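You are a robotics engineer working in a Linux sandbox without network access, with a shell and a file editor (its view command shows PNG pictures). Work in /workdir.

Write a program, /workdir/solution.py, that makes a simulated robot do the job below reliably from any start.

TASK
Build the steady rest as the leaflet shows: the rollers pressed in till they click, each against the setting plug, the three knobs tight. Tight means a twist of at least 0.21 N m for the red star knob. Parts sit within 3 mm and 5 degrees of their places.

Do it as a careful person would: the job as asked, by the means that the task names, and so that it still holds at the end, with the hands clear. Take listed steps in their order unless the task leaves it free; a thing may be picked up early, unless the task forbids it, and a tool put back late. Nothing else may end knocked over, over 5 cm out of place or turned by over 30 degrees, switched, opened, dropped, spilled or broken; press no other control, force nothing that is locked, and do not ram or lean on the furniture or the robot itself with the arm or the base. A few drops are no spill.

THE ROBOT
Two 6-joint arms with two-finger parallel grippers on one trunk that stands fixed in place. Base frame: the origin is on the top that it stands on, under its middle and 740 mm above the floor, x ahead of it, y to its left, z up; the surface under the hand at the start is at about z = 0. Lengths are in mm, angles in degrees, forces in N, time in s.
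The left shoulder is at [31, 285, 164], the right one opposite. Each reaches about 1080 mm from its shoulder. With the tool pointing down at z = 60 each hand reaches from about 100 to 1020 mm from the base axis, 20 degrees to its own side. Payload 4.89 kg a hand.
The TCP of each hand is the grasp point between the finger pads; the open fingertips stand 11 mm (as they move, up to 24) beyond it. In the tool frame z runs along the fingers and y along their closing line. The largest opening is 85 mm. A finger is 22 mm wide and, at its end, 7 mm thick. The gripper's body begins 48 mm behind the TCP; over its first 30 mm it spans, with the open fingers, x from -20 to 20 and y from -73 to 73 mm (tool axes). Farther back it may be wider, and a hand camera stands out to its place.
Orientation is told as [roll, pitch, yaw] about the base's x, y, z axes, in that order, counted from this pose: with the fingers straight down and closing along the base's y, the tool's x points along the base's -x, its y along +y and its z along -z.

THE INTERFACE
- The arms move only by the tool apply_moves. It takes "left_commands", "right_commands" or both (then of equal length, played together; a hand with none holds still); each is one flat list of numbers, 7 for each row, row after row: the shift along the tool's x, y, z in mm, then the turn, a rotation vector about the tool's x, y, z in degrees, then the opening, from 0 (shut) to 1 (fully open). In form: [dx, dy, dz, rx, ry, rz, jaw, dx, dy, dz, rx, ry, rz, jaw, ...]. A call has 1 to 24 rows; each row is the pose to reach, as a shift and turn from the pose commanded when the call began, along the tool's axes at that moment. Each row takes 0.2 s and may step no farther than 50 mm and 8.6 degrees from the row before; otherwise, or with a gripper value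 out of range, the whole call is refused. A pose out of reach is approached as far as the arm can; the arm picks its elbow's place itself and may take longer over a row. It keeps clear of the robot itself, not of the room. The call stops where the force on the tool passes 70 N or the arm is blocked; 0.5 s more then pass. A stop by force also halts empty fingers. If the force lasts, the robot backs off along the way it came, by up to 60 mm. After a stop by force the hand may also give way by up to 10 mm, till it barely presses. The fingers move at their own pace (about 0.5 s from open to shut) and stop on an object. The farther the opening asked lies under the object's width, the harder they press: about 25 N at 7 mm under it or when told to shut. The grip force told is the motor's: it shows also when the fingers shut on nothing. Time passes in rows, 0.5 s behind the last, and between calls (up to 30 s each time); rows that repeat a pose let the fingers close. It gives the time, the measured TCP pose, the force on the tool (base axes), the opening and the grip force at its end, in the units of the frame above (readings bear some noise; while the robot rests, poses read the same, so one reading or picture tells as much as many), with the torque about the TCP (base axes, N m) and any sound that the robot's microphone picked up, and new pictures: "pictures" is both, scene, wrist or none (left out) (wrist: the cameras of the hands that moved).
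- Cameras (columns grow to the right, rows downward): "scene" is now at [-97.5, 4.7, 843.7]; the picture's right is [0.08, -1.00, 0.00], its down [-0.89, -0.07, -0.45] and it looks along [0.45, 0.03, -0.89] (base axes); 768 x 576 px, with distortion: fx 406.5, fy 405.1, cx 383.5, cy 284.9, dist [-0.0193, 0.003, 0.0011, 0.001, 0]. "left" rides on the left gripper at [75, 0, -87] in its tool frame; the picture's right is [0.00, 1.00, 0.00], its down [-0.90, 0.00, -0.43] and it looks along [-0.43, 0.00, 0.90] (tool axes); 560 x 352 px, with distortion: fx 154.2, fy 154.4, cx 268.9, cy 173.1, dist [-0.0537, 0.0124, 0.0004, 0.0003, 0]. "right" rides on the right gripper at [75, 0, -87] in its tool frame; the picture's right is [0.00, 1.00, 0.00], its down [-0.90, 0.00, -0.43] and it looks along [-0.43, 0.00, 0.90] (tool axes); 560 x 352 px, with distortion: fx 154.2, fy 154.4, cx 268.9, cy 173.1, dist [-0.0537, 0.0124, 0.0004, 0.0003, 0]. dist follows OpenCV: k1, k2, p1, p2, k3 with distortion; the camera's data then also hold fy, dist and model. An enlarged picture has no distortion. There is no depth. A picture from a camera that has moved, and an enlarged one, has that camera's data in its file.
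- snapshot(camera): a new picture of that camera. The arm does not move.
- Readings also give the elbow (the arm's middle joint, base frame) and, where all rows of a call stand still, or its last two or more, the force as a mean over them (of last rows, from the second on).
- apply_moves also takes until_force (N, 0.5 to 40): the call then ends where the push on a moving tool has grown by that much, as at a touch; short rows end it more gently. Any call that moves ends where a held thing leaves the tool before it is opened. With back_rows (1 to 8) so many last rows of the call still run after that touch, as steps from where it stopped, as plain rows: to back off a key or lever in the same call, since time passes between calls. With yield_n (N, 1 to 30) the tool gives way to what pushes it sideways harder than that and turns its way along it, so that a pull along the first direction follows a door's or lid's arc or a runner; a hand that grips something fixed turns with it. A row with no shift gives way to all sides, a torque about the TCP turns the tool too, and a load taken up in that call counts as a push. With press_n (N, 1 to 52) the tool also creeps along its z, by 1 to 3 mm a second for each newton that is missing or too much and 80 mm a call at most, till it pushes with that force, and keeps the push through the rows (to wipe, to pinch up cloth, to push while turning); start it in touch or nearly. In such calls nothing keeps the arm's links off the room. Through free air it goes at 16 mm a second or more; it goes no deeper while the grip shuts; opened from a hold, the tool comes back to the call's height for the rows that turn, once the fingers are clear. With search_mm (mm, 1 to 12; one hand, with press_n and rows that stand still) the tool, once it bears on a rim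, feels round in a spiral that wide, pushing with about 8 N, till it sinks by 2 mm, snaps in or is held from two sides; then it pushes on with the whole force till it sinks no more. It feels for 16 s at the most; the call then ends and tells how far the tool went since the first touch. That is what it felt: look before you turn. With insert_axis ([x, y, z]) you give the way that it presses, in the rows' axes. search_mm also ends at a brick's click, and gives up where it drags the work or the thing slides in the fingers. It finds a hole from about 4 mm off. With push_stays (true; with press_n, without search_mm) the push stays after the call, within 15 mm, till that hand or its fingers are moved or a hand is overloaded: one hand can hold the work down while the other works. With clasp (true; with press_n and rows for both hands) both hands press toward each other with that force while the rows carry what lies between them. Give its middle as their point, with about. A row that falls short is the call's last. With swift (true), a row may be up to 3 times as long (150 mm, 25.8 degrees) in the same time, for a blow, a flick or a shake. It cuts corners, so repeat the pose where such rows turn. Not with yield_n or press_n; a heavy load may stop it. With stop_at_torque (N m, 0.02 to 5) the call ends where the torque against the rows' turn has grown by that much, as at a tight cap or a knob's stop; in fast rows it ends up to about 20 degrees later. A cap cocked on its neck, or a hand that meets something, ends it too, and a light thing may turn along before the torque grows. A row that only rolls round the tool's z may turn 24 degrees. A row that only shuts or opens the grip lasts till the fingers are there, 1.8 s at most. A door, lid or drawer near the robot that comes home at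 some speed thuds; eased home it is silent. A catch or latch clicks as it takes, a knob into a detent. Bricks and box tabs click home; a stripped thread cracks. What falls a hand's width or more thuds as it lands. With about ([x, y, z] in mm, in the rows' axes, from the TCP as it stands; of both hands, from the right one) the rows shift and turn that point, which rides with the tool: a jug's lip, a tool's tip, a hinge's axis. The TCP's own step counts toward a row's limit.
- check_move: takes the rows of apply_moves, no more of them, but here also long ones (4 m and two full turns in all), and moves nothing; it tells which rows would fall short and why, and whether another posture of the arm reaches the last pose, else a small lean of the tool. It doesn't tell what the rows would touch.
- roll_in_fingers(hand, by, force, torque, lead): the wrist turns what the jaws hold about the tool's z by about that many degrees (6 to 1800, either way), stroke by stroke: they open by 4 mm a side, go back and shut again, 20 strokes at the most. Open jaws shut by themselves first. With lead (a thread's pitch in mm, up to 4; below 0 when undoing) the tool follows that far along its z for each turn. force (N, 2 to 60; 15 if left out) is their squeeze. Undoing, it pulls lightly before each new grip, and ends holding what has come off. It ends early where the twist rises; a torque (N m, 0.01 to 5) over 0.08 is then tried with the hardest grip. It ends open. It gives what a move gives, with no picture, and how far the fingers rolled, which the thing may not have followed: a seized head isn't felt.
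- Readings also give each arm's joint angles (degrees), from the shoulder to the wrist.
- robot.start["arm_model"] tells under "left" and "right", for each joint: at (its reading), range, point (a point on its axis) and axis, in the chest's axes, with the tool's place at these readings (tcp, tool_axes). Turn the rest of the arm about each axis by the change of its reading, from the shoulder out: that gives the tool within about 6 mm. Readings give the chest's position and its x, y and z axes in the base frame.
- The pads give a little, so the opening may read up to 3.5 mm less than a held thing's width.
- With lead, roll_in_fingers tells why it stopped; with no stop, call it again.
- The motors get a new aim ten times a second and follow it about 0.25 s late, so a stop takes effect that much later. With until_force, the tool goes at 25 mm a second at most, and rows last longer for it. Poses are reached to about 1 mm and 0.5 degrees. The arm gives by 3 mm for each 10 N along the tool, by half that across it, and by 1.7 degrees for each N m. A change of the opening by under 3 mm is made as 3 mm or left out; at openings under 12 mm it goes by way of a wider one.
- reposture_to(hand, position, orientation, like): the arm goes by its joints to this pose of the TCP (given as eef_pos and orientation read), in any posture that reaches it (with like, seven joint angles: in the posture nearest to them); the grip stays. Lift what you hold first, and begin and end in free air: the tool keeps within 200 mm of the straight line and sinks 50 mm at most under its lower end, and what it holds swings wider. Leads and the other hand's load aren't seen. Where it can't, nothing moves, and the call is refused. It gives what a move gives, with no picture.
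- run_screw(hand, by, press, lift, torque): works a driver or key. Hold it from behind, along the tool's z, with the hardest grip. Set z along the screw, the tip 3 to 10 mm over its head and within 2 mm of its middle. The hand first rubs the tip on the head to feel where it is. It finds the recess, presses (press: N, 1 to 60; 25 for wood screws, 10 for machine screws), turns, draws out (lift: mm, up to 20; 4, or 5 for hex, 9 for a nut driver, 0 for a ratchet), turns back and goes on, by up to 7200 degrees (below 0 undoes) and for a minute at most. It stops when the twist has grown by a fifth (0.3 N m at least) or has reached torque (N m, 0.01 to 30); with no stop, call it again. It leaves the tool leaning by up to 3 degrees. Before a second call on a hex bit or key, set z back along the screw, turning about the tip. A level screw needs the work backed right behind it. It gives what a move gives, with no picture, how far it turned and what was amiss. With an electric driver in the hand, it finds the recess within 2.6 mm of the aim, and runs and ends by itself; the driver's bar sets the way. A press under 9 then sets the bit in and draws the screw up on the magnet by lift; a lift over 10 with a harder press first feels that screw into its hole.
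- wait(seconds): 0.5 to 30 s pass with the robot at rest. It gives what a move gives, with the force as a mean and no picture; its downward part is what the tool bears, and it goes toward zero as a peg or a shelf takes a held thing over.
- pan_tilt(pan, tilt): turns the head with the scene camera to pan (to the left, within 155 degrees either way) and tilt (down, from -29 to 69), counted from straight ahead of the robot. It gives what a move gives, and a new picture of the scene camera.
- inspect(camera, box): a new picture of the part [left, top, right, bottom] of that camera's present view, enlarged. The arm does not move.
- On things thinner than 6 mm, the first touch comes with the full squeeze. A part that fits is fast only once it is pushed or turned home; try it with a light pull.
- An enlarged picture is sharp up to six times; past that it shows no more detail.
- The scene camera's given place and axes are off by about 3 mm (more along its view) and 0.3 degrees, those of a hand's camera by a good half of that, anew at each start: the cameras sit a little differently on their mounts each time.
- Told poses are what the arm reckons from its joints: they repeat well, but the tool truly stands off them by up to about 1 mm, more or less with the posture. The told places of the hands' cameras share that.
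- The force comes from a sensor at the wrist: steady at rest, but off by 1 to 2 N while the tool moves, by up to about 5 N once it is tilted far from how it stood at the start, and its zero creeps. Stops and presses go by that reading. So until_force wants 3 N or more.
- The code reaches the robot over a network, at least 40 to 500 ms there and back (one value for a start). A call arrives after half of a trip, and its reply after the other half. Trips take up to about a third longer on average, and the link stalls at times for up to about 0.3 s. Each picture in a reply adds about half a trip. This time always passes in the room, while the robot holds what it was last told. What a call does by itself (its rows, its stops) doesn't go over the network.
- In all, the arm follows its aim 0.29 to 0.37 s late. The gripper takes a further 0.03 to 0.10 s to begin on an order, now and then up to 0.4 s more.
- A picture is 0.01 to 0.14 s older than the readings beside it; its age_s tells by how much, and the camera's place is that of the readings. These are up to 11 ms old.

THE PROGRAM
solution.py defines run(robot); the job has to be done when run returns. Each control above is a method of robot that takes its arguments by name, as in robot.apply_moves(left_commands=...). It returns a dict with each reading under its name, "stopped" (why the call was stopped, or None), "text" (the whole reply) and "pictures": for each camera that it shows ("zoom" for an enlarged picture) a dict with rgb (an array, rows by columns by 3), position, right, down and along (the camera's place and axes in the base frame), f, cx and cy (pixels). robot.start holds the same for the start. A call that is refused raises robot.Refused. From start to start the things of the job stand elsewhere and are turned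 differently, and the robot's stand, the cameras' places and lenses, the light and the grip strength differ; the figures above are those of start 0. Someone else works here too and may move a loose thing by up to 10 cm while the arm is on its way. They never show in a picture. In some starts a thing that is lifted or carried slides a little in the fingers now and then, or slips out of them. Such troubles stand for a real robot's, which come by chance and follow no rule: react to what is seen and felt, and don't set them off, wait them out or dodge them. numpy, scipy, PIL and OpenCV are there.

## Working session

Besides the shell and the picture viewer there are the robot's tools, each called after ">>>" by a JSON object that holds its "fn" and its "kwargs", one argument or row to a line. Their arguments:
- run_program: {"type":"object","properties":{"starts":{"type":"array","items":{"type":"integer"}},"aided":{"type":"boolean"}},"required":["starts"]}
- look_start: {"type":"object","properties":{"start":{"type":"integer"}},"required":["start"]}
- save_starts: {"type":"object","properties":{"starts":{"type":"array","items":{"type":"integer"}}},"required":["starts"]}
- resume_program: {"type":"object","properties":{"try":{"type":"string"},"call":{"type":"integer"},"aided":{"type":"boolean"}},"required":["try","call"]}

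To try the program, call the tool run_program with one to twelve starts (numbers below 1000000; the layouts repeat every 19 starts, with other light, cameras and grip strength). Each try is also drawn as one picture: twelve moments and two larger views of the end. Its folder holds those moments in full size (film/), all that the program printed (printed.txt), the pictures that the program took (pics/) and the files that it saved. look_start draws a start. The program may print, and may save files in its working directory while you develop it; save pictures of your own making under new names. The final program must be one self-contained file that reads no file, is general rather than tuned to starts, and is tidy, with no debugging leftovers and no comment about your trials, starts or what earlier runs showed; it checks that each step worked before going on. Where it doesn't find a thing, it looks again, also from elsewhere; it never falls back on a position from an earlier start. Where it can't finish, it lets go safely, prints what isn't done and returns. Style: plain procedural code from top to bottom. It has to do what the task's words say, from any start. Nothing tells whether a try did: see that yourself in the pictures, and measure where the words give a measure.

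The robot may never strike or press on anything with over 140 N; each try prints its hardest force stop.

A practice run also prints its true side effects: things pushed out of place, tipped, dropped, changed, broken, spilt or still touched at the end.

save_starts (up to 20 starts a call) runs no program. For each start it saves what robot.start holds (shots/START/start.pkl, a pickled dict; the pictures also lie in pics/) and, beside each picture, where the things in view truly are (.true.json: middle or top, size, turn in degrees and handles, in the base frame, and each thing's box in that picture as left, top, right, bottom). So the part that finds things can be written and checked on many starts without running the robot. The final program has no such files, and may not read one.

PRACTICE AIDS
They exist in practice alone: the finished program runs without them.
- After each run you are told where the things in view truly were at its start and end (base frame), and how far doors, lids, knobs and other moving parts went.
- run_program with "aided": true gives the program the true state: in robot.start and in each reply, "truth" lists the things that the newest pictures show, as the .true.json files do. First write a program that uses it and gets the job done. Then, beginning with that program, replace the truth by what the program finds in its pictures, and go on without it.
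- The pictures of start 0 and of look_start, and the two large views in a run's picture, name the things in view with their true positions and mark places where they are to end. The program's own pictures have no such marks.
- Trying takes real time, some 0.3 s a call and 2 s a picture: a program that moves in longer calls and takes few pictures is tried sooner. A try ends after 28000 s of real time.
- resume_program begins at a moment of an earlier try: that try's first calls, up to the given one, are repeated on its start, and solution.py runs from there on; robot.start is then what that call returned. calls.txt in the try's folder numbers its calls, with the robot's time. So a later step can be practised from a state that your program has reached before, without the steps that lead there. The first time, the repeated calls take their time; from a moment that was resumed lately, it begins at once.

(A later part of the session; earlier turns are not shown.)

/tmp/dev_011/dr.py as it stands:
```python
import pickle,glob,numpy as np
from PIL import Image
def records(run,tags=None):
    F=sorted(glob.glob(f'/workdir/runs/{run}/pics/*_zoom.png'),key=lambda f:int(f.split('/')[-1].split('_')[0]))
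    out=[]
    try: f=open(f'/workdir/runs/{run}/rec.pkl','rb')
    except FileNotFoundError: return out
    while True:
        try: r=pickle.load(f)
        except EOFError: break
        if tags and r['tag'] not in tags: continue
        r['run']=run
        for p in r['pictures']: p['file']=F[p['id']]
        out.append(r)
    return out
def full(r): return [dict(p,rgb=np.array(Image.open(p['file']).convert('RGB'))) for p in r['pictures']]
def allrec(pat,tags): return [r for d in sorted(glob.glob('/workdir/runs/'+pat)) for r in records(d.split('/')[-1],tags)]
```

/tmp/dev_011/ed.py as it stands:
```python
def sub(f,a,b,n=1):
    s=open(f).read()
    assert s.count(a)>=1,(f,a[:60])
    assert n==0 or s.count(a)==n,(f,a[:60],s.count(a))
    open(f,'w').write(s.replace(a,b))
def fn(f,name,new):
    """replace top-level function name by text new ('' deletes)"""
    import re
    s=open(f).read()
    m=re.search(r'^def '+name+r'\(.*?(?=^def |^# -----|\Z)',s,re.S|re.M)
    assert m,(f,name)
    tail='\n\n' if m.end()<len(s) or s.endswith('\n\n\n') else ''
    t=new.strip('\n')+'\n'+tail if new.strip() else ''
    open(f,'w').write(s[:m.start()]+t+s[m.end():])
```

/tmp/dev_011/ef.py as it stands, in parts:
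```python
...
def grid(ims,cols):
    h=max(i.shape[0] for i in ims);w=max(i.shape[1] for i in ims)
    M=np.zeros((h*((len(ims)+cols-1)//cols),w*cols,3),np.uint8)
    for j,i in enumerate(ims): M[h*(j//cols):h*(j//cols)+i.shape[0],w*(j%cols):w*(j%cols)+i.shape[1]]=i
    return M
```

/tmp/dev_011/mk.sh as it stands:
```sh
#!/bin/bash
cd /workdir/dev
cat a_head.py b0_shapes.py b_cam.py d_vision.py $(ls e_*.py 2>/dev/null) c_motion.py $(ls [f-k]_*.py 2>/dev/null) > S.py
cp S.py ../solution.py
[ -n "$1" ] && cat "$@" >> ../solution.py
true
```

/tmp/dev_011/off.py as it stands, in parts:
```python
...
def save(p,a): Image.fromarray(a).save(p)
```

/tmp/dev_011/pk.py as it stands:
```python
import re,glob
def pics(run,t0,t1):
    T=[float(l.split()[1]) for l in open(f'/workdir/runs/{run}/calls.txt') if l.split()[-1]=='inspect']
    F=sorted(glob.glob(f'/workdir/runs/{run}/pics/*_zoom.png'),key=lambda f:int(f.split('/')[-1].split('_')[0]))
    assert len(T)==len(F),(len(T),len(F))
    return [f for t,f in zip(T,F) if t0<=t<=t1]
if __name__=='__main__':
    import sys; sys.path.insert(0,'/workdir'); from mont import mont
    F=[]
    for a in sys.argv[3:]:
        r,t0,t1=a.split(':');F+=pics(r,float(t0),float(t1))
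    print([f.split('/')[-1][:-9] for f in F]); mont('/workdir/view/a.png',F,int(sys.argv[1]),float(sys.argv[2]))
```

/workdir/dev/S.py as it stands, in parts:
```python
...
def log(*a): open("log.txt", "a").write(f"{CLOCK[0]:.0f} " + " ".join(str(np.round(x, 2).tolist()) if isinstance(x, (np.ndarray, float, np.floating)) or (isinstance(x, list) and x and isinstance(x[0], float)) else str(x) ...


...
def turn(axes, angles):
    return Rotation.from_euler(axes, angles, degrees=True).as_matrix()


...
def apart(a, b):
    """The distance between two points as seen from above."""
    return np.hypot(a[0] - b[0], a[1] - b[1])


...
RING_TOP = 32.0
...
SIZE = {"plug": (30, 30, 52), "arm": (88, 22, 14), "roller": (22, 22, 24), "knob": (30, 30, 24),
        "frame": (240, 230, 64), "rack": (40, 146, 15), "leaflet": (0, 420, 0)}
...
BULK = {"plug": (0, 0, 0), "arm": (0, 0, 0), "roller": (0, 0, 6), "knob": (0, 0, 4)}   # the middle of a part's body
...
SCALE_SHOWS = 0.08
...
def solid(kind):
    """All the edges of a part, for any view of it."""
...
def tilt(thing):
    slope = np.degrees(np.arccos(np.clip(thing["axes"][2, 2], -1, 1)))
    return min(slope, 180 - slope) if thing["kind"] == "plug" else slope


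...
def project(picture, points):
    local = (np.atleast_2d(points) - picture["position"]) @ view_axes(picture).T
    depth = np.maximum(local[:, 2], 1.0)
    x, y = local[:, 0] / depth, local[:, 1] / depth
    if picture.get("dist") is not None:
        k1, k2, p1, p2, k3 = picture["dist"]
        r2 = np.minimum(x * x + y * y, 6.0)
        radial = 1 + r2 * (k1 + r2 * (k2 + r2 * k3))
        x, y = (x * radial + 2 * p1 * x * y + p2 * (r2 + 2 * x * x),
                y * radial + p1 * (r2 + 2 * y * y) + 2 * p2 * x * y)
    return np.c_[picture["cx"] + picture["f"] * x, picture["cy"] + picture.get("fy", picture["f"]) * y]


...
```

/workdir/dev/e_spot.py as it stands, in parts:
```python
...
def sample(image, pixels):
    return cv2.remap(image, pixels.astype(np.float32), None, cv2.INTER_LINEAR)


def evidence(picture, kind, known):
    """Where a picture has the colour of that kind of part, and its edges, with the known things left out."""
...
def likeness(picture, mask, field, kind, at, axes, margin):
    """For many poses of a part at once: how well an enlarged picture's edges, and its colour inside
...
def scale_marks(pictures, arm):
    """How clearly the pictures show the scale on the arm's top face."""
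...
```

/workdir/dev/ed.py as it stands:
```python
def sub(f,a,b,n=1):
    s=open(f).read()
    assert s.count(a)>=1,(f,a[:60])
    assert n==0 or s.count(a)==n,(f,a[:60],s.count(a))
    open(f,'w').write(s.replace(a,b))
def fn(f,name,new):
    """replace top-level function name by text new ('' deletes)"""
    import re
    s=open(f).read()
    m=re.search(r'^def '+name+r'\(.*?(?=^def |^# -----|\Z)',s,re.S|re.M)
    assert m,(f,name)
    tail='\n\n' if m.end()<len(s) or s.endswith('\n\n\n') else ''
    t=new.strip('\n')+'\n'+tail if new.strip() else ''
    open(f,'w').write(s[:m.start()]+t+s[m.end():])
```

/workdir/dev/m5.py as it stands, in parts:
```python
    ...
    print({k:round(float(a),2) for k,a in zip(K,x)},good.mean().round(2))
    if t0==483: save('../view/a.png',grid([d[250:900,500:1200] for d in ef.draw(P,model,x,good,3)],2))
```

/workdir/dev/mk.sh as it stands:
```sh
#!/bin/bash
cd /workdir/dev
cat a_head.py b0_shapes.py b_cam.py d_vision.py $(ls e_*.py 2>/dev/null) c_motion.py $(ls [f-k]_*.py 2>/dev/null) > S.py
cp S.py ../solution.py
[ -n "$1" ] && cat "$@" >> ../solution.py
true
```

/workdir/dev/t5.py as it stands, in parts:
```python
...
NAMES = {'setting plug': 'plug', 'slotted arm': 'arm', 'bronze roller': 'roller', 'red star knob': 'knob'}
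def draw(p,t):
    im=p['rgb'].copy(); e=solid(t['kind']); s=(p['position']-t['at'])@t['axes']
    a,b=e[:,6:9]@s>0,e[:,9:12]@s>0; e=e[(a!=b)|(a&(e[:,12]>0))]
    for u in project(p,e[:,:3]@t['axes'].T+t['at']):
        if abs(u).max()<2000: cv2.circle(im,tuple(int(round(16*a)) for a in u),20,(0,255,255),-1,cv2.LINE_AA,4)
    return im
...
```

```bash
cd /workdir/dev; cat > t6.py <<'E'
import sys,time,pickle
from dr import *
from S import *
from t5 import draw,NAMES
from ef import grid
def truths(r,k):
    out=[]
    for x in r['truth'] or []:
        if NAMES.get(x['name'])==k: out.append(x)
    return out
if __name__=='__main__':
  R=allrec(sys.argv[1],['stray']); print(len(R)); import collections; print(collections.Counter((r['kind'],r['reach']) for r in R))
  print(R[0]['truth'])
  print([ (r['run'],int(r['clock']),len(r['truth'] or [])) for r in R[:20]])
E
python t6.py '013_*'; python pk.py 3 0.6 013_start2:285:310 013_start16:208:214; grep survey ../runs/013_start2/log.txt | head -2 | cut -c1-400
```

```text
345
Counter({('plug', 110): 229, ('plug', 20): 92, ('roller', 110): 6, ('roller', 20): 6, ('arm', 110): 3, ('arm', 20): 3, ('knob', 110): 3, ('knob', 20): 3})
[{'name': 'setting plug', 'centre': [324.0, -21.0, 47.0], 'size': [30.0, 30.0, 52.0], 'yaw': 146.0, 'tilt': 89, 'foot_top_z': [26.0, 68.0]}, {'name': 'slotted arm', 'centre': [155.0, -50.0, 7.0], 'size': [88.0, 22.0, 14.0], 'yaw': -14.0, 'tilt': 0, 'foot_top_z': [0.0, 14.0]}, {'name': 'slotted arm', 'centre': [367.0, 312.0, 7.0], 'size': [88.0, 22.0, 14.0], 'yaw': 82.0, 'tilt': 0, 'foot_top_z': [0.0, 14.0]}, {'name': 'slotted arm', 'centre': [336.0, 226.0, 7.0], 'size': [88.0, 22.0, 14.0], 'yaw': -169.0, 'tilt': 0, 'foot_top_z': [0.0, 14.0]}, {'name': 'bronze roller', 'centre': [399.0, -158.0, 12.0], 'size':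 [22.0, 22.0, 24.0], 'yaw': -180.0, 'tilt': 0, 'foot_top_z': [0.0, 24.0]}, {'name': 'red star knob', 'centre': [281.0, -125.0, 12.0], 'size': [30.0, 30.0, 24.0], 'yaw': -56.0, 'tilt': 0, 'foot_top_z': [0.0, 24.0]}, {'name': 'bronze roller', 'centre': [608.0, -177.0, 12.0], 'size': [22.0, 22.0, 24.0], 'yaw': 46.0, 'tilt': 0, 'foot_top_z': [0.0, 24.0]}, {'name': 'red star knob', 'centre': [324.0, -205.0, 12.0], 'size': [30.0, 30.0, 24.0], 'yaw': 5.0, 'tilt': 0, 'foot_top_z': [0.0, 24.0]}, {'name': 'bronze roller', 'centre': [417.0, -247.0, 12.0], 'size': [22.0, 22.0, 24.0], 'yaw': 69.0, 'tilt': 0, 'foot_top_z': [0.0, 24.0]}, {'name': 'red star knob', 'centre': [311.0, -258.0, 12.0], 'size': [30.0, 30.0, 24.0], 'yaw': -140.0, 'tilt': 0, 'foot_top_z': [0.0, 24.0]}, {'name': 'leaflet', 'centre': [649.0, 110.0, 133.0], 'size': [420.0, 193.0, 265.0], 'yaw': -87.0, 'tilt': 0, 'foot_top_z': [0.0, 265.0]}]
[('013_start0', 105, 11), ('013_start0', 122, 11), ('013_start0', 163, 11), ('013_start0', 180, 10), ('013_start0', 197, 11), ('013_start0', 213, 11), ('013_start0', 231, 11), ('013_start0', 248, 11), ('013_start0', 265, 10), ('013_start0', 283, 11), ('013_start0', 300, 11), ('013_start0', 316, 11), ('013_start0', 335, 11), ('013_start0', 351, 11), ('013_start0', 369, 10), ('013_start0', 386, 11), ('013_start0', 476, 11), ('013_start0', 492, 11), ('013_start0', 509, 11), ('013_start0', 525, 11)]
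['180', '183', '188', '191', '194', '140']
20 survey ['frame[263.2, -12.0, 32.0]y0.1t0.0s0.60u0.79', 'leaflet[445.2, -127.7, 0.0]y2.0t0.0s0.79u0.00', 'rack[353.2, -273.9, 7.5]y0.2t0.0s0.73u0.41', 'plug[78.8, -184.8, 26.0]y0.0t0.0s0.76u0.00', 'arm[232.4, -242.4, 7.0]y180.0t0.0s0.76u0.00', 'arm[393.2, 192.0, 7.0]y-100.0t0.0s0.75u0.00', 'arm[210.8, 297.6, 7.0]y-156.0t0.0s0.68u0.00', 'roller[295.3, -178.2, 12.0]y0.0t0.0s0.00u0.00', 'roller[307
91 survey ['frame[263.2, -12.0, 32.0]y0.1t0.0s0.56u0.77', 'leaflet[445.2, -127.7, 0.0]y2.0t0.0s0.79u0.00', 'rack[353.2, -274.0, 7.5]y0.2t0.0s0.72u0.42', 'arm[232.4, -242.4, 7.0]y180.0t0.0s0.75u0.00', 'arm[393.2, 192.0, 7.0]y-100.0t0.0s0.75u0.00', 'arm[210.8, 297.6, 7.0]y-156.0t0.0s0.68u0.00', 'roller[295.3, -178.2, 12.0]y0.0t0.0s0.00u0.00', 'roller[307.4, -321.2, 12.0]y0.0t0.0s0.00u0.00', 'roller[
```

View /workdir/view/a.png

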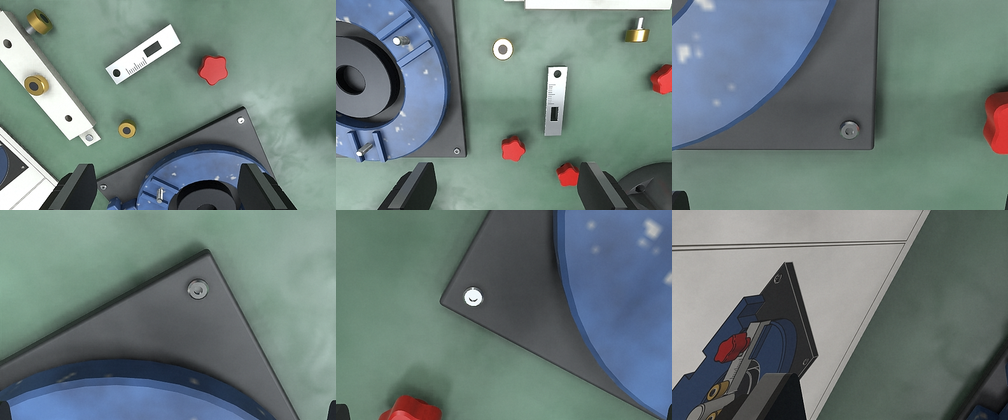

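```bash
cd /workdir/dev; cat > t7.py <<'E'
from t6 import *
R=[r for r in allrec('013_*',['stray']) if r['kind']=='plug' and r['reach']==20]
ims=[];seen=set()
for r in R:
    T=truths(r,'plug')
    if not T or apart(T[0]['centre'],r['centre'])>25: continue
    key=(r['run'],tuple(np.array(T[0]['centre'])//8))
    if key in seen: continue
    seen.add(key)
    for p in full(r)[:2]:
        u=project(p,np.array(T[0]['centre']))[0]; s=int(42*p['f']/np.linalg.norm(T[0]['centre']-np.array(p['position'])))
        im=cv2.resize(cv2.getRectSubPix(p['rgb'],(2*s,2*s),tuple(map(float,u))),(140,140),interpolation=cv2.INTER_AREA)
        cv2.putText(im,r['run'][9:]+' t'+str(T[0]['tilt']),(2,12),0,0.4,(255,255,0),1); ims.append(im)
print(len(ims)); Image.fromarray(grid(ims[:60],10)).save('../view/a.png')
E
python t7.py
```

```text
48
```

View /workdir/view/a.png

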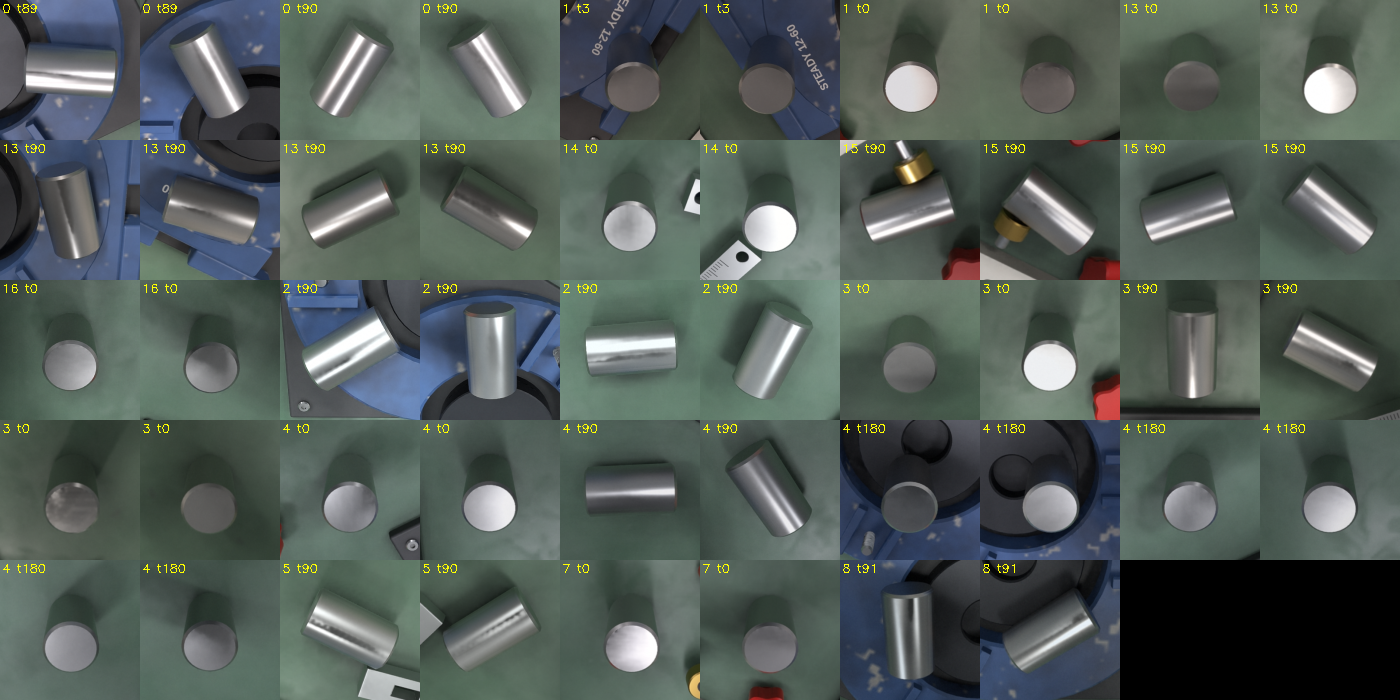

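```bash
cd /workdir/dev; python - <<'E'
from ed import *
fn('e_spot.py','locate','''
def ground(fixed, points):
    """The height under each point that a loose part can't be below: the bench, the frame or the leaflet."""
    x, y = np.moveaxis((points - fixed["frame"]["at"]) @ fixed["frame"]["axes"][:, :2], -1, 0)
    radius = np.hypot(x, y)
    level = np.where((np.abs(x - 10) < 116) & (np.abs(y) < 111), 10.0, 0.0)
    level[(np.abs(radius - 81) < 18) | (np.abs(radius - 30) < 10)] = RING_TOP
    if "leaflet" in fixed:
        x, y = np.moveaxis((points - fixed["leaflet"]["at"]) @ fixed["leaflet"]["axes"][:, :2], -1, 0)
        level[(x > 8) & (np.abs(y) < 205)] = 200.0
    return level


def locate(pictures, kind, centre, reach, fixed, known):
    """The pose, any way up and at any height, in which a part near the centre best explains the pictures.
    Many poses are drawn where the colour fits; the better ones are jolted, less and less, and the best is kept."""
    random, total, corners = np.random.default_rng(0), 1500, solid(kind)[::2, :3]
    fields = [evidence(picture, kind, known) for picture in pictures]
    scale = pictures[0]["f"] / np.linalg.norm(centre - pictures[0]["position"])
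    at = np.c_[centre[:2] + random.uniform(-reach, reach, (90000, 2)), random.uniform(6, 85, 90000)]
    filled = np.prod([sample(cv2.GaussianBlur(mask, (0, 0), 4 * scale), project(picture, at).reshape(300, 300, 2)) + 0.02
                      for picture, (mask, _) in zip(pictures, fields)], axis=0, dtype=float).ravel() ** 1.5
    filled *= at[:, 2] > ground(fixed, at) + 5
    at = random.choice(at, 6 * total, p=filled / filled.sum())
    angles = random.uniform(0, 360, at.shape)
    if kind in ("arm", "plug"):
        angles[:, :2] = random.choice([0, 90], (len(at), 2), p=[0.75, 0.25]) + random.normal(0, 12, (len(at), 2))
    axes = turn("xyz", angles)

    def rate(views, margin):
        points = at[:, None] + corners @ axes.transpose(0, 2, 1)
        sunk = np.maximum(0, (ground(fixed, points) - points[..., 2]).max(1) - margin)
        return sum(likeness(*view, kind, at, axes, margin).sum(0) for view in views) / 2 / len(views) - sunk / 40

    for count, step in zip(np.geomspace(total / 3, 4, 22).astype(int), np.geomspace(6, 0.4, 22)):
        blur = 0.4 * step * scale
        views = [(picture, cv2.GaussianBlur(mask, (0, 0), blur), cv2.GaussianBlur(field, (0, 0), blur) * (1 + blur) ** 0.6)
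                 for picture, (mask, field) in zip(pictures, fields)]
        best = np.repeat(np.argsort(-rate(views, 1.2 + 0.6 * step))[:count], total // count)
        jolted = (np.diff(best, prepend=-1) == 0)[:, None]
        jolt = jolted * random.normal(0, step, (len(best), 6)) * random.uniform(0, 1.5, (len(best), 1))
        flips = turn("xy", 180 * jolted * (random.random((len(best), 2)) < 0.06))
        middle = at[best] + axes[best] @ BULK[kind] + jolt[:, :3]
        axes = axes[best] @ Rotation.from_rotvec(jolt[:, 3:] * 2 / np.array(SIZE[kind])[[1, 0, 0]]).as_matrix() @ flips
        at = middle - axes @ BULK[kind]
        score = rate(views, 1.2 + 0.6 * step)
        pick = score.reshape(count, -1).argmax(1) + np.arange(0, len(best), total // count)
        at, axes = at[pick], axes[pick]
    best = score[pick].argmax()
    part = {"kind": kind, "at": at[best], "axes": axes[best], "score": score[pick][best]}
    part["parts"] = np.array([likeness(*view, kind, at[best:best + 1], axes[best:best + 1], 1.44)[:, 0] for view in views])  # DBG
    down, up = sorted([part, dict(part, axes=part["axes"] @ turn("x", 180))], key=lambda way: way["axes"][2, 2])
    if kind == "arm":
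        return up if scale_marks(pictures, up) > scale_marks(pictures, down) + SCALE_SHOWS * up["axes"][2, 2] else down
    return up if kind == "plug" else part
''')
E
./mk.sh; cat > t8.py <<'E'
from t6 import *
import re,multiprocessing as mp
def fixed_of(r):
    if 'fixed' in r: return r['fixed']
    out={}
    for l in open(f"../runs/{r['run']}/log.txt"):
        if ' survey ' in l:
            for k,a,y in re.findall(r"'(frame|leaflet)(\[.*?\])y([-\d.]+)t",l): out[k]={'kind':k,'at':np.array(eval(a)),'axes':turn('z',float(y))}
            return out
def job(r):
    cv2.setNumThreads(1)
    P=full(r); k=r['kind']; t0=time.time()
    t=locate(P,k,r['centre'],r['reach'],fixed_of(r),r['known'])
    return t,time.time()-t0
def select(pat,kinds,nneg):
    R=[r for r in allrec(pat,['stray']) if r['kind'] in kinds]; out=[];seen=set();neg=[]
    for r in R:
        T=[x for x in truths(r,r['kind']) if not any(o['kind']==r['kind'] and np.linalg.norm(o['at']-x['centre'])<12 for o in r['known'])]
        T=[x for x in T if max(abs(np.array(x['centre'][:2])-r['centre'][:2]))<r['reach']+15]
        r['T']=T
        key=(r['run'],r['reach'],tuple(np.array(T[0]['centre'] if T else r['centre'])//15))
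        if key in seen: continue
        seen.add(key); (out if T else neg).append(r)
    return out+neg[::max(1,len(neg)//max(1,nneg))][:nneg]
if __name__=='__main__':
    R=select(sys.argv[1],sys.argv[2].split(','),int(sys.argv[3])); ims=[]
    with mp.Pool(2) as pool: res=pool.map(job,R,1)
    pos={20:[],110:[]};neg={20:[],110:[]}
    for i,(r,(t,dt)) in enumerate(zip(R,res)):
        s=f"{t['score']:.2f}[{t['parts'][:,0].mean():.2f},{t['parts'][:,1].mean():.2f}]"
        rr=20 if r['reach']<50 else 110
        if r['T']:
            x=min(r['T'],key=lambda x:np.linalg.norm(t['at']-x['centre'])); d=t['at']-x['centre']; tt=min(x['tilt'],180-x['tilt']) if t['kind']=='plug' else x['tilt']
            bad=np.linalg.norm(d)>(4 if rr==20 else 12) or (rr==20 and abs(tilt(t)-tt)>12)
            if bad: print(i,r['run'],int(r['clock']),t['kind'],r['reach'],d.round(1),f"z{x['centre'][2]:.0f} t{tilt(t):.0f}/{tt}",s,'BAD')
            else: pos[rr].append(s+t['kind'][0]+str(tt))
        else: neg[rr].append(s+t['kind'][0]); bad=t['score']>float(sys.argv[4])
        if bad:
            for p in full(r)[:2]:
                im=draw(p,t); cv2.putText(im,f"{i} {t['score']:.2f}",(5,20),0,0.7,(255,255,0),2); ims.append(cv2.resize(im,None,fx=.6,fy=.6,interpolation=cv2.INTER_AREA))
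    for rr in pos: print('pos',rr,len(pos[rr]),*sorted(pos[rr])[:14]); print('neg',rr,len(neg[rr]),*sorted(neg[rr])[::-1][:10])
    print('time',np.mean([d for _,d in res]))
    if ims: Image.fromarray(grid(ims[:20],4)).save('../view/a.png')
E
export OMP_NUM_THREADS=1 OPENBLAS_NUM_THREADS=1; time python t8.py '013_*' plug 50 0.42
```

```text
pos 20 24 0.41[0.47,0.35]p90 0.42[0.48,0.36]p90 0.43[0.46,0.40]p90 0.44[0.41,0.47]p90 0.44[0.41,0.47]p90 0.44[0.44,0.44]p90 0.47[0.47,0.46]p90 0.50[0.48,0.52]p0 0.50[0.53,0.47]p0 0.52[0.55,0.49]p0 0.53[0.56,0.49]p90 0.53[0.56,0.50]p0 0.53[0.57,0.49]p0 0.53[0.57,0.50]p0
neg 20 14 0.39[0.29,0.49]p 0.39[0.25,0.54]p 0.38[0.31,0.44]p 0.38[0.25,0.52]p 0.36[0.21,0.50]p 0.31[0.22,0.40]p 0.30[0.20,0.40]p 0.29[0.25,0.33]p 0.28[0.24,0.32]p 0.27[0.21,0.34]p
pos 110 28 0.38[0.29,0.46]p90 0.45[0.41,0.49]p90 0.46[0.46,0.46]p90 0.46[0.49,0.42]p90 0.47[0.50,0.45]p90 0.48[0.46,0.50]p90 0.48[0.46,0.51]p90 0.49[0.56,0.42]p90 0.50[0.40,0.60]p90 0.51[0.53,0.48]p90 0.55[0.59,0.51]p0 0.55[0.61,0.50]p90 0.56[0.56,0.57]p89 0.56[0.58,0.55]p0
neg 110 36 0.48[0.31,0.66]p 0.45[0.33,0.58]p 0.44[0.27,0.61]p 0.41[0.25,0.57]p 0.40[0.24,0.56]p 0.38[0.22,0.54]p 0.37[0.30,0.45]p 0.37[0.29,0.46]p 0.37[0.29,0.45]p 0.37[0.21,0.52]p
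time 5.27299165725708
real	4m30.529s
user	7m23.615s
sys	1m27.659s
```

```bash
cd /workdir/dev; export OMP_NUM_THREADS=1; cat > t9.py <<'E'
from t8 import *
R=[r for r in select('013_*',['plug'],0) if r['reach']==20 and r['T'][0]['tilt']==90][:4]
ims=[]
for r in R:
    t,_=job(r); print(t['parts'].round(2).tolist())
    for p in full(r)[:1]:
        m,f=evidence(p,'plug',r['known'])
        ang=np.arctan2(f[...,1],f[...,0]); hsv=np.dstack([(ang/np.pi*90+90),np.full(ang.shape,255),np.clip(np.hypot(f[...,0],f[...,1])*255,0,255)]).astype(np.uint8)
        ims+=[draw(p,t),cv2.cvtColor(hsv,cv2.COLOR_HSV2RGB),np.dstack([m*255]*3).astype(np.uint8)]
Image.fromarray(grid([cv2.resize(i,None,fx=.8,fy=.8,interpolation=cv2.INTER_AREA) for i in ims],3)).save('../view/a.png')
E
python t9.py
```

```text
[[0.36, 0.39], [0.39, 0.47], [0.5, 0.56]]
[[0.64, 0.49], [0.63, 0.59], [0.58, 0.71]]
[[0.57, 0.43], [0.51, 0.54], [0.23, 0.35]]
[[0.45, 0.68], [0.51, 0.36], [0.27, 0.38]]
```

View /workdir/view/a.png

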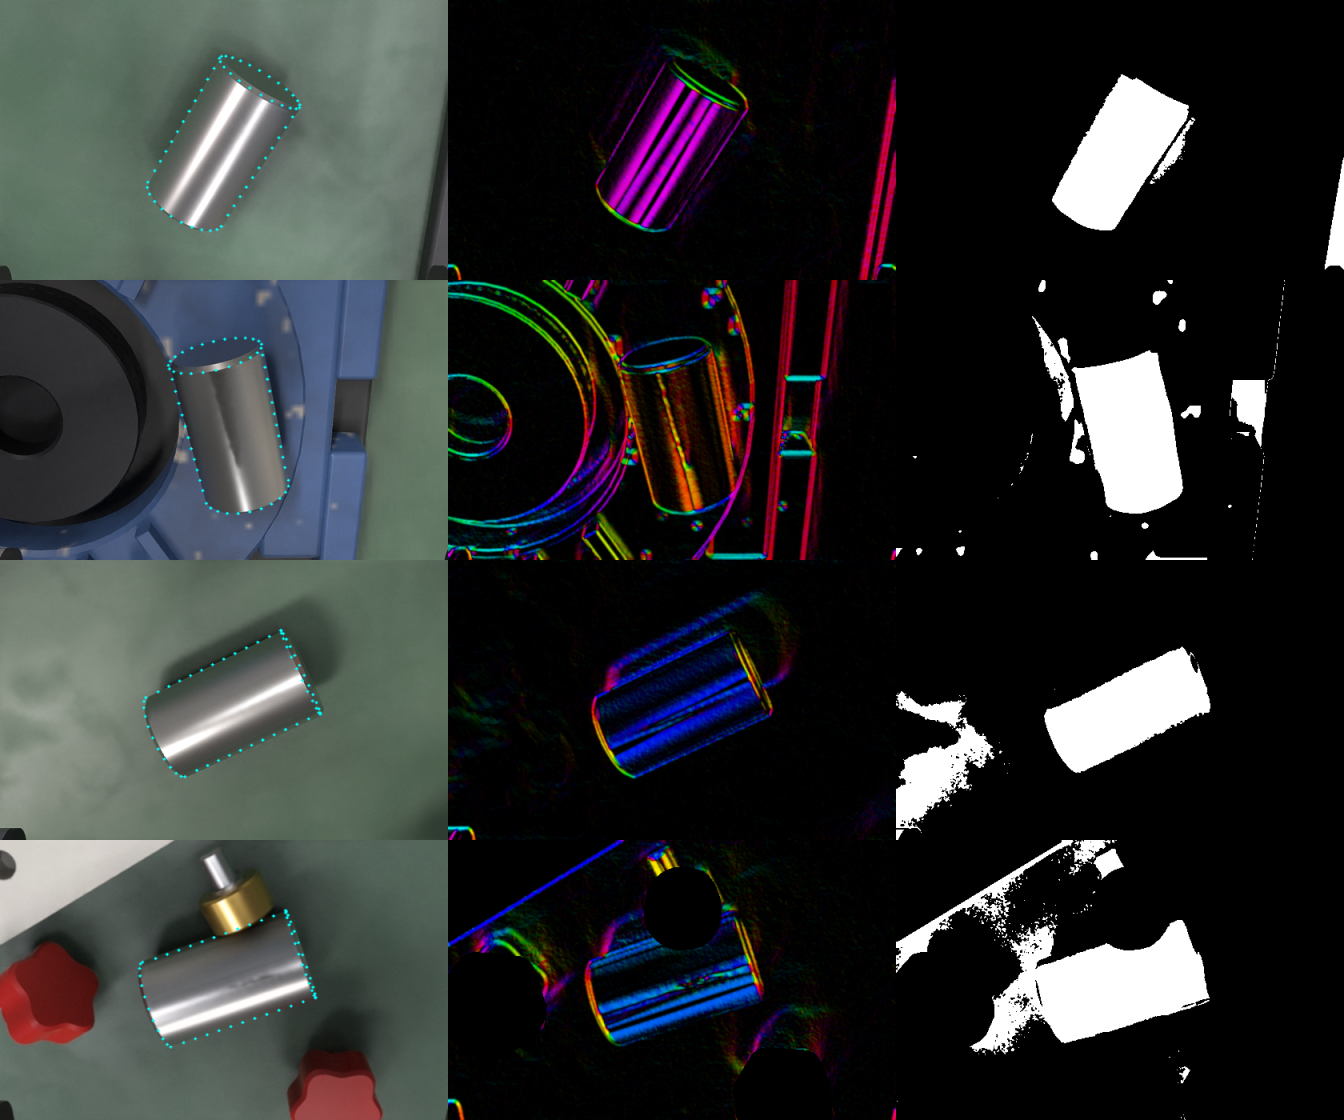

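```bash
cd /workdir/runs; for s in 2 5 7 13 16; do echo "== $s"; grep -v "no route" 013_start$s/log.txt | grep -B4 -A1 "passed its limit" | cut -c1-150,200-330; done; echo; grep -v "no route\|survey" 013_start3/log.txt | cut -c1-170
```

```text
== 2
772   stray 110 plug[173.9, 92.0, 15.6]y-172.1t85.0s0.48u0.00
790   stray 20 plug[164.2, 80.9, 16.3]y128.9t83.2s0.40u0.00
833   stray 110 plug[347.9, -367.1, 26.6]y138.3t15.5s0.24u0.00
880   stray 110 plug[116.0, 424.7, 83.3]y97.7t1.2s0.21u0.00
918   ! None stopped in row 9 (left hand): the force on the tool passed its limit at 80 N (the readings are from after the stop); the commanded pose i
921 SETBACK plug the hand was stopped on its way
== 5
983   stray 110 plug[610.5, -85.7, 21.0]y-145.1t72.1s0.44u0.00
1027   stray 110 plug[348.1, -320.6, 27.2]y28.6t21.2s0.25u0.00
1069   stray 110 plug[355.2, -296.8, 17.9]y-3.3t88.3s0.27u0.00
1112   stray 110 plug[42.4, -350.0, 69.0]y138.8t24.6s0.25u0.00
1142   ! None stopped in row 5 (left hand): the force on the tool passed its limit at 70 N (the readings are from after the stop); the commanded pose 
1144 SETBACK plug the hand was stopped on its way
1160 survey ['frame[260.9, 42.7, 32.0]y-0.1t0.0s0.57u0.74', 'leaflet[458.9, 118.3, 0.0]y-3.0t0.0s0.81u0.00', 'rack[349.5, -220.7, 7.5]y-0.1t0.0s0.80u0', 'arm[252.8, 222.0, 7.0]y-168.0t0.0s0.66u0.00', 'arm[86.0, 55.2, 7.0]y-112.0t0.0s0.56u0.00', 'roller[412.8, -138.8, 12.0]y0.0t0.0
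1160 STEP plug 0
1187   stray 110 plug[698.1, 438.5, 71.6]y-23.4t61.7s0.36u0.00
1187   ! None stopped in row 3 (left hand): the force on the tool passed its limit at 70 N (the readings are from after the stop); the commanded pose 
1195 SETBACK plug the hand was stopped on its way
== 7
601   stray 110 plug[142.2, 423.0, 101.5]y-22.7t1.4s0.21u0.00
638   stray 110 plug[488.3, 240.2, 15.9]y80.1t84.3s0.48u0.00
656   stray 20 plug[490.4, 239.8, 33.1]y-169.3t35.6s0.42u0.00
696   stray 110 plug[-6.4, 400.9, 46.2]y23.3t28.2s0.24u0.00
716   ! None stopped in row 3 (right hand): the force on the tool passed its limit at 70 N (the readings are from after the stop); the commanded pose 
718 SETBACK plug the hand was stopped on its way
731 survey ['frame[256.3, 38.7, 32.0]y-0.1t0.0s0.55u0.73', 'leaflet[462.3, 38.3, 0.0]y0.0t0.0s0.90u0.00', 'rack[345.8, -224.9, 7.5]y0.2t0.0s0.72u0.41'm[269.6, 338.4, 7.0]y-68.0t0.0s0.74u0.00', 'arm[372.8, 247.2, 7.0]y128.0t0.0s0.65u0.00', 'roller[291.9, -194.7, 12.0]y0.0t0.0s0.00u
731 STEP plug 0
750   ! None stopped in row 5 (right hand): the force on the tool passed its limit at 73 N (the readings are from after the stop); the commanded pose 
751 SETBACK plug the hand was stopped on its way
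== 13
870 SETBACK plug the fingers missed the plug
884 survey ['frame[358.9, -6.3, 32.0]y0.1t0.0s0.56u0.80', 'leaflet[566.9, -5.9, 0.0]y0.0t0.0s0.92u0.00', 'rack[448.7, -270.3, 7.5]y-0.0t0.0s0.80u0.41''arm[384.8, 175.2, 7.0]y160.0t0.0s0.65u0.00', 'arm[492.8, 240.0, 7.0]y12.0t0.0s0.64u0.00', 'roller[397.7, -268.7, 12.0]y0.0t0.0s0.0
884 STEP plug 0
910   stray 110 plug[661.8, -222.2, 63.6]y-109.9t61.0s0.47u0.00
928   ! None stopped in row 15 (right hand): the force on the tool passed its limit at 77 N (the readings are from after the stop); the commanded pose
932 SETBACK plug the hand was stopped on its way
== 16
716   stray 110 plug[615.1, 191.8, 23.3]y77.2t62.6s0.43u0.00
753   stray 110 plug[524.2, 295.6, 78.8]y-74.3t1.3s0.18u0.00
769   stray 110 plug[104.0, -380.9, 27.7]y155.4t42.3s0.14u0.00
811   stray 110 plug[-1.8, 399.6, 40.3]y-159.8t20.6s0.20u0.00
828   ! None stopped in row 7 (right hand): the force on the tool passed its limit at 81 N (the readings are from after the stop); the commanded pose 
831 SETBACK plug the hand was stopped on its way

18 STEP plug 0
51 calib left 0.83 [-0.77, 1.59] [-0.33, 1.34, -0.14, -0.1, -0.04, 0.0] [-0.01, 0.07, 0.1, -0.04, -0.1, -0.05]
58   ident plug[174.3, -277.4, 26.0]y-0.1t0.0s0.72u0.64 
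68   stray 110 plug[174.3, -277.5, 24.9]y-153.8t0.4s0.62u0.00
85   stray 20 plug[174.3, -277.3, 25.5]y-10.2t0.3s0.53u0.00
100   take plug [174.34, -277.34, 52.46, 0.0, 0.0] [-0.34, 0.14, -0.46] 30.0 [-0.2, 1.1, 0.9]
107 DROP [309.18, 61.83, 95.13, -62.78, 0.0]
107 SETBACK plug dropped
121 STEP plug 0
152 calib right 0.79 [0.49, 1.15] [0.82, 1.77, -0.89, 0.17, -0.02, -0.0] [-0.04, -0.06, -0.11, 0.06, 0.18, 0.0]
164   stray 110 plug[309.2, 104.5, 14.9]y0.2t89.9s0.51u0.00
180   stray 20 plug[309.6, 104.8, 14.9]y179.9t89.8s0.54u0.00
196   take plug [309.45, 117.05, 24.14, 90.77, 54.86] [-0.15, 0.05, 0.36] 30.0 [0.9, -0.8, 0.7]
205   set down [270.27, 240.45, 38.37, 91.61, -34.91] [270.3, 240.6, 38.9] [0.5, 0.2, -1.6]
214   ident plug[269.8, 250.1, 26.0]y-0.0t0.0s0.61u0.58 
226   stray 110 plug[270.2, 250.4, 24.1]y118.1t1.0s0.56u0.00
243   stray 20 plug[269.9, 250.5, 25.4]y-79.0t0.4s0.50u0.00
259   take plug [269.89, 250.51, 52.41, 75.0, 0.0] [-0.09, -0.11, 0.59] 30.0 [0.3, -1.4, 1.1]
264   held plug [-0.85, 0.01, 0.0] -0.0 0.55 | [0.89, 0.27, -1.59] 0.86 0.8
274   insert plug [-0.28, -1.23, 16.89] [-0.58, -0.23, 0.69] [1.1, -0.5, -1.7]
283   seat plug[310.4, -59.7, 44.0]y0.0t0.0s0.83u0.66 [-0.11, 0.36, 0.0] | dz 0.33 tilt 0.82 u 0.66
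283 DONE plug
283 STEP arm 60
290   ident arm[229.2, 121.4, 7.0]y-118.7t0.0s0.70u0.78 0.25999999046325684
302   take arm [237.89, 137.17, 25.0, 61.28, 0.0] [0.11, -0.07, 0.1] 22.0 [0.4, -0.5, 0.8]
310 DROP [359.52, 108.43, 74.7, -50.65, 50.0]
310 SETBACK arm dropped
324 STEP arm 60
353   stray 110 arm[287.1, 171.7, 12.4]y-33.4t90.2s0.56u0.00
368   stray 20 arm[287.2, 172.1, 11.6]y146.6t92.8s0.72u0.00
383   take arm [276.95, 178.87, 23.7, 146.58, 55.0] [0.45, 0.13, -0.5] 14.0 [3.0, 0.6, 2.4]
394   set down [221.09, 238.42, 56.0, 95.36, -35.0] [221.1, 238.4, 55.9] [0.0, 0.4, 1.2]
403   ident arm[223.7, 234.9, 7.0]y-85.9t0.0s0.13u0.10 0.05000000074505806
416   stray 110 arm[220.5, 250.8, 44.4]y153.9t89.9s0.49u0.00
430   stray 20 arm[220.3, 250.4, 44.1]y90.7t90.0s0.50u0.00
441   take arm [200.71, 248.46, 53.26, 185.53, 54.97] [-0.21, 0.34, 0.24] 22.0 [3.0, 0.8, 2.7]
450   set down [204.37, 251.2, 26.86, 187.31, -34.98] [204.0, 250.9, 27.3] [-1.3, -1.8, -2.0]
459   ident arm[195.0, 249.5, 7.0]y7.1t0.0s0.80u0.78 0.2800000011920929
470   take arm [177.1, 247.24, 25.0, 7.12, 0.0] [0.2, -0.24, 0.2] 22.0 [1.1, -0.2, 2.2]
476   held arm [-0.56, -0.17, 0.0] 0.0 0.82 | [-0.86, -0.16, 0.23] -0.38 0.86
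486   insert arm [-0.01, -0.09, 23.4] [-0.01, 0.01, 0.3] [0.8, -0.1, -1.0]
494   seat arm[343.2, -2.8, 39.0]y60.0t0.0s0.88u0.81 [-0.25, 0.09, 0.0] | dz -0.37 tilt 1.37 u 0.81
494 DONE arm
494 STEP arm 180
500   ident arm[359.3, 156.5, 7.0]y-39.5t0.0s0.26u0.30 0.019999999552965164
517   stray 110 arm[396.9, 126.9, 8.1]y-39.5t9.2s0.81u0.00
531   stray 20 arm[396.7, 125.8, 7.1]y-39.6t0.2s0.81u0.00
543   take arm [382.84, 137.25, 25.15, 140.39, 0.0] [-0.04, 0.45, 0.35] 22.0 [0.1, -0.2, 1.1]
550 DROP [326.44, -105.71, 119.96, 87.27, 30.0]
550 SETBACK arm dropped
564 STEP arm 180
585   ident arm[317.7, -208.6, 7.0]y-19.8t0.0s0.91u0.87 0.4000000059604645
597   take arm [300.8, -202.47, 25.0, -19.8, 0.0] [-0.0, -0.33, 2.6] 22.0 [0.9, 0.3, 0.6]
606   held arm [0.02, -0.14, 0.0] 0.0 0.88 | [-0.73, -0.12, 0.92] -0.6 0.9
619   insert arm [0.81, -0.28, 24.3] [0.31, 0.12, 0.4] [0.5, -0.3, -1.6]
627   seat arm[245.0, -59.9, 39.0]y179.5t0.0s0.89u0.90 [0.44, 0.23, 0.0] | dz -0.4 tilt 0.81 u 0.9
627 DONE arm
627 STEP arm 300
633   ident arm[123.0, 107.8, 7.0]y-3.9t0.0s0.89u0.79 0.30000001192092896
642   take arm [105.05, 108.99, 25.0, 176.13, 0.0] [-0.35, 0.21, -0.1] 22.0 [0.0, -0.1, 1.8]
648   ! thud None [255.8, 10.0, 123.1]
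650 DROP [255.49, 9.44, 122.65, 50.73, -30.0]
650 SETBACK arm dropped
664 STEP arm 300
688   ident arm[226.2, 102.9, 7.0]y167.4t0.0s0.82u0.79 0.36000001430511475
699   take arm [243.76, 98.93, 25.0, -12.64, 0.0] [-0.26, -0.53, -0.1] 22.0 [0.0, -0.6, 0.0]
707   held arm [-0.38, 0.04, 0.0] 0.0 0.91 | [-0.61, 0.04, 0.57] -0.67 0.9
717   insert arm [0.17, -0.05, 24.4] [0.07, -0.45, 6.5] [0.6, 0.1, -1.4]
717   ! None stopped in row 3 (right hand): it sank and bears again, or is held from two sides; the commanded pose is now the measured one [334.0, -101.1, 56.9]
724   feel [-0.83, 1.05, -0.2] [0.4, -0.1, -0.7]
733   seat arm[343.0, -116.2, 39.0]y-59.8t0.0s0.88u0.83 [-0.51, 0.97, 0.0] | dz -0.07 tilt 0.94 u 0.84
733 DONE arm
733 STEP roller 60
738   ident roller[444.4, -228.6, 16.0]y0.0t0.0s0.32u0.19 
750   stray 110 roller[439.4, -231.9, 10.7]y89.5t81.6s0.56u0.00
764   stray 20 roller[439.4, -231.9, 10.6]y128.7t83.8s0.64u0.00
796   take roller [443.92, -227.94, 27.25, 41.25, 0.0] [-0.72, 1.24, -0.35] 21.6 [0.8, 0.7, 1.0]
809   set down [317.18, -230.54, 28.57, -116.94, 0.0] [316.2, -230.3, 26.9] [1.0, 0.4, 1.3]
818   ident roller[317.1, -226.8, 12.0]y-0.0t0.0s0.16u0.18 
829   stray 110 roller[319.2, -223.3, 11.5]y-25.4t89.9s0.62u0.00
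843   stray 20 roller[318.7, -224.6, 11.1]y-56.8t80.9s0.64u0.00
858   take roller [310.52, -240.74, 24.81, -116.91, 49.46] [0.38, 0.14, -0.21] 21.6 [3.1, -0.3, 0.4]
868   set down [314.26, -216.18, 31.8, -56.94, -31.47] [314.0, -216.5, 33.9] [1.5, 0.1, 0.5]
878   ident roller[318.0, -223.8, 12.0]y-0.0t0.0s0.74u0.66 
886   take roller [317.95, -223.83, 40.0, 0.0, 0.0] [0.25, -0.17, 0.3] 22.0 [0.7, 0.8, 1.3]
895 DROP [334.39, -157.33, 103.53, -159.63, -30.0]
895 SETBACK roller dropped
912 STEP roller 60
933   ident roller[366.8, -286.7, 16.0]y-0.0t0.0s0.26u0.19 
946   stray 110 roller[371.0, -283.6, 11.8]y-26.7t87.6s0.56u0.00
960   stray 20 roller[371.2, -283.6, 11.2]y149.2t87.3s0.68u0.00
1003   ident roller[369.4, -398.0, 12.0]y-0.1t0.0s0.86u0.70 
1012   take roller [369.38, -397.95, 40.0, 30.0, 0.0] [0.32, -0.35, 0.6] 22.0 [0.5, -0.4, 0.8]
1021   held roller [0.0, 0.48, 0.0] 0.0 0.8 | [0.45, 0.49, -0.54] 0.3 0.78
1021   arm arm[343.4, -3.0, 39.0]y59.9t0.0s0.65u0.72 [0.18, -0.17, 0.0]
1031   insert roller [0.29, -0.59, 14.5] [0.49, -0.29, 1.1] [0.1, -0.2, 1.4]
1033   press 3.0 [0.1, 0.1, -0.1] [-1.8, -1.8, 8.6] 
1034   press 4.5 [0.1, 0.1, -0.2] [-1.8, -2.2, 11.3] 
1035   press 6.0 [0.3, 0.2, -0.3] [-3.4, -3.7, 16.3] 
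1035   ! snap None [325.5, -34.2, 75.5]
1036   press 7.5 [0.0, -0.1, -1.2] [-0.8, -4.1, 16.5] snap
1046   seat roller[325.9, -33.8, 47.0]y60.0t0.0s0.65u0.56 [0.43, 0.2, 0.0] | dz 0.27 tilt 0.97 u 0.57
1046 DONE roller
1046 STEP roller 0
1053   ident roller[507.9, -354.1, 12.0]y-0.0t0.0s0.80u0.69 
1063   take roller [507.94, -354.05, 40.0, 0.0, 0.0] [0.06, 0.15, 0.3] 22.0 [0.0, 0.4, 0.5]
1071 DROP [293.13, -72.77, 99.06, 96.27, 50.0]
1071 SETBACK roller dropped
1086 STEP roller 0
1112   stray 110 roller[281.6, -106.1, 33.9]y109.1t106.4s0.55u0.00
1127   stray 20 roller[281.8, -105.9, 33.8]y-31.7t104.0s0.64u0.00
1141   take roller [285.1, -101.14, 57.34, 55.34, 0.0] [-0.5, -0.06, 0.26] 21.6 [0.0, -0.5, 1.1]
1150   set down [298.23, 129.39, 37.38, 53.64, 0.0] [297.6, 129.0, 37.3] [-0.4, 0.1, 1.4]
1160   ident roller[290.8, 118.9, 16.0]y-0.0t0.0s0.24u0.14 
1172   stray 110 roller[287.7, 114.3, 9.1]y-95.6t67.9s0.75u0.00
1186   stray 20 roller[288.5, 115.0, 9.7]y-154.3t60.6s0.82u0.00
1200   take roller [295.41, 127.53, 26.48, 61.2, 37.06] [0.19, 0.37, 0.02] 22.0 [-0.5, -0.1, 0.6]
1208   set down [290.54, 118.95, 33.06, 53.64, -23.58] [291.0, 118.8, 33.8] [1.6, 0.5, 2.0]
1218   ident roller[295.8, 125.4, 12.0]y0.0t0.0s0.74u0.60 
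1230   stray 110 roller[296.2, 125.8, 13.7]y89.7t1.9s0.92u0.00
1244   stray 20 roller[295.9, 125.5, 12.4]y-27.0t0.8s0.78u0.00
1257   take roller [295.93, 125.53, 40.39, 60.0, 0.0] [-0.23, 0.37, 0.31] 22.0 [0.5, 1.1, 1.0]
1258   held roller [0.31, 0.41, -0.0] -0.0 0.72 | [-0.34, 0.4, 0.53] -1.32 0.83
1264   set down [295.35, 124.8, 40.91, 53.64, 0.0] [295.6, 124.7, 41.0] [-0.4, 0.0, 1.3]
1267 DONE roller
1267 STEP knob 0
1274   ident knob[338.6, -297.6, 12.0]y-33.5t0.0s0.82u0.80 
1285   take knob [338.64, -297.58, 34.0, 15.0, 0.0] [-0.14, -0.52, 1.4] 30.0 [-0.2, 0.3, 0.6]
1292 DROP [288.68, -68.21, 97.15, 12.3, 50.0]
1292 SETBACK knob dropped
1306 STEP knob 0
1332   stray 110 knob[304.9, -105.1, 40.1]y-102.6t92.5s0.64u0.00
1347   stray 20 knob[305.5, -104.7, 41.5]y-0.8t93.6s0.67u0.00
1359 SETBACK knob the fingers came down on something by the knob
1373 STEP knob 0
1398   stray 110 knob[304.7, -104.9, 39.8]y-70.9t93.5s0.63u0.00
1413   stray 20 knob[305.4, -104.5, 41.3]y1.5t94.3s0.70u0.00
1426   take knob [299.13, -108.0, 63.03, -4.65, 0.0] [0.67, 2.1, 1.07] 24.8 [1.1, 7.7, 1.8]
1436   set down [165.51, 121.89, 38.54, 34.66, 0.0] [165.5, 121.1, 38.5] [1.0, 0.2, 0.7]
1445   ident knob[169.9, 123.1, 12.0]y32.2t0.0s0.22u0.13 
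1461   stray 110 knob[170.7, 124.8, 15.3]y-156.9t88.3s0.72u0.00
1477   stray 20 knob[170.4, 125.0, 15.7]y-158.4t88.6s0.69u0.00
1496   take knob [180.67, 109.98, 25.16, -55.66, 54.15] [0.43, 0.42, 0.34] 29.2 [-0.5, 0.4, 0.7]
1506   set down [164.66, 132.73, 30.34, -55.34, -34.46] [164.3, 133.2, 30.5] [1.4, 0.4, 1.4]
1516   ident knob[170.5, 125.0, 12.0]y-15.7t0.0s0.83u0.77 
1524   take knob [170.55, 124.99, 34.0, 0.0, 0.0] [0.05, 0.21, 0.0] 29.6 [0.7, 0.3, 1.6]
1525   held knob [0.05, 0.89, 0.0] -0.0 0.66 | [0.49, 0.89, -0.51] 0.33 0.69
1531   set down [170.21, 124.13, 34.03, 4.66, 0.0] [170.6, 124.3, 33.9] [0.0, -0.2, 1.0]
1534 DONE knob
1534 STEP knob 0
1540   ident knob[170.1, 124.6, 12.0]y-11.4t0.0s0.80u0.79 
1548   take knob [170.08, 124.58, 34.0, 75.0, 0.0] [-0.38, -0.08, 0.5] 29.6 [0.5, -0.7, 1.4]
1555 DROP [300.94, -180.99, 105.33, 3.99, 30.0]
1555 SETBACK knob dropped
1569 STEP knob 0
1594   ident knob[233.3, -291.6, 12.0]y-35.1t0.0s0.88u0.81 
1605   take knob [233.35, -291.65, 34.0, 0.0, 0.0] [-0.05, 0.05, -0.1] 29.6 [0.9, 1.1, 1.4]
1606   held knob [-0.44, -0.1, -0.0] -0.0 0.68 | [-0.32, -0.1, -0.01] 0.53 0.64
1612   set down [244.49, -299.85, 33.96, -5.21, 0.0] [244.5, -300.4, 33.8] [0.9, 1.3, 1.3]
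1615 DONE knob
```

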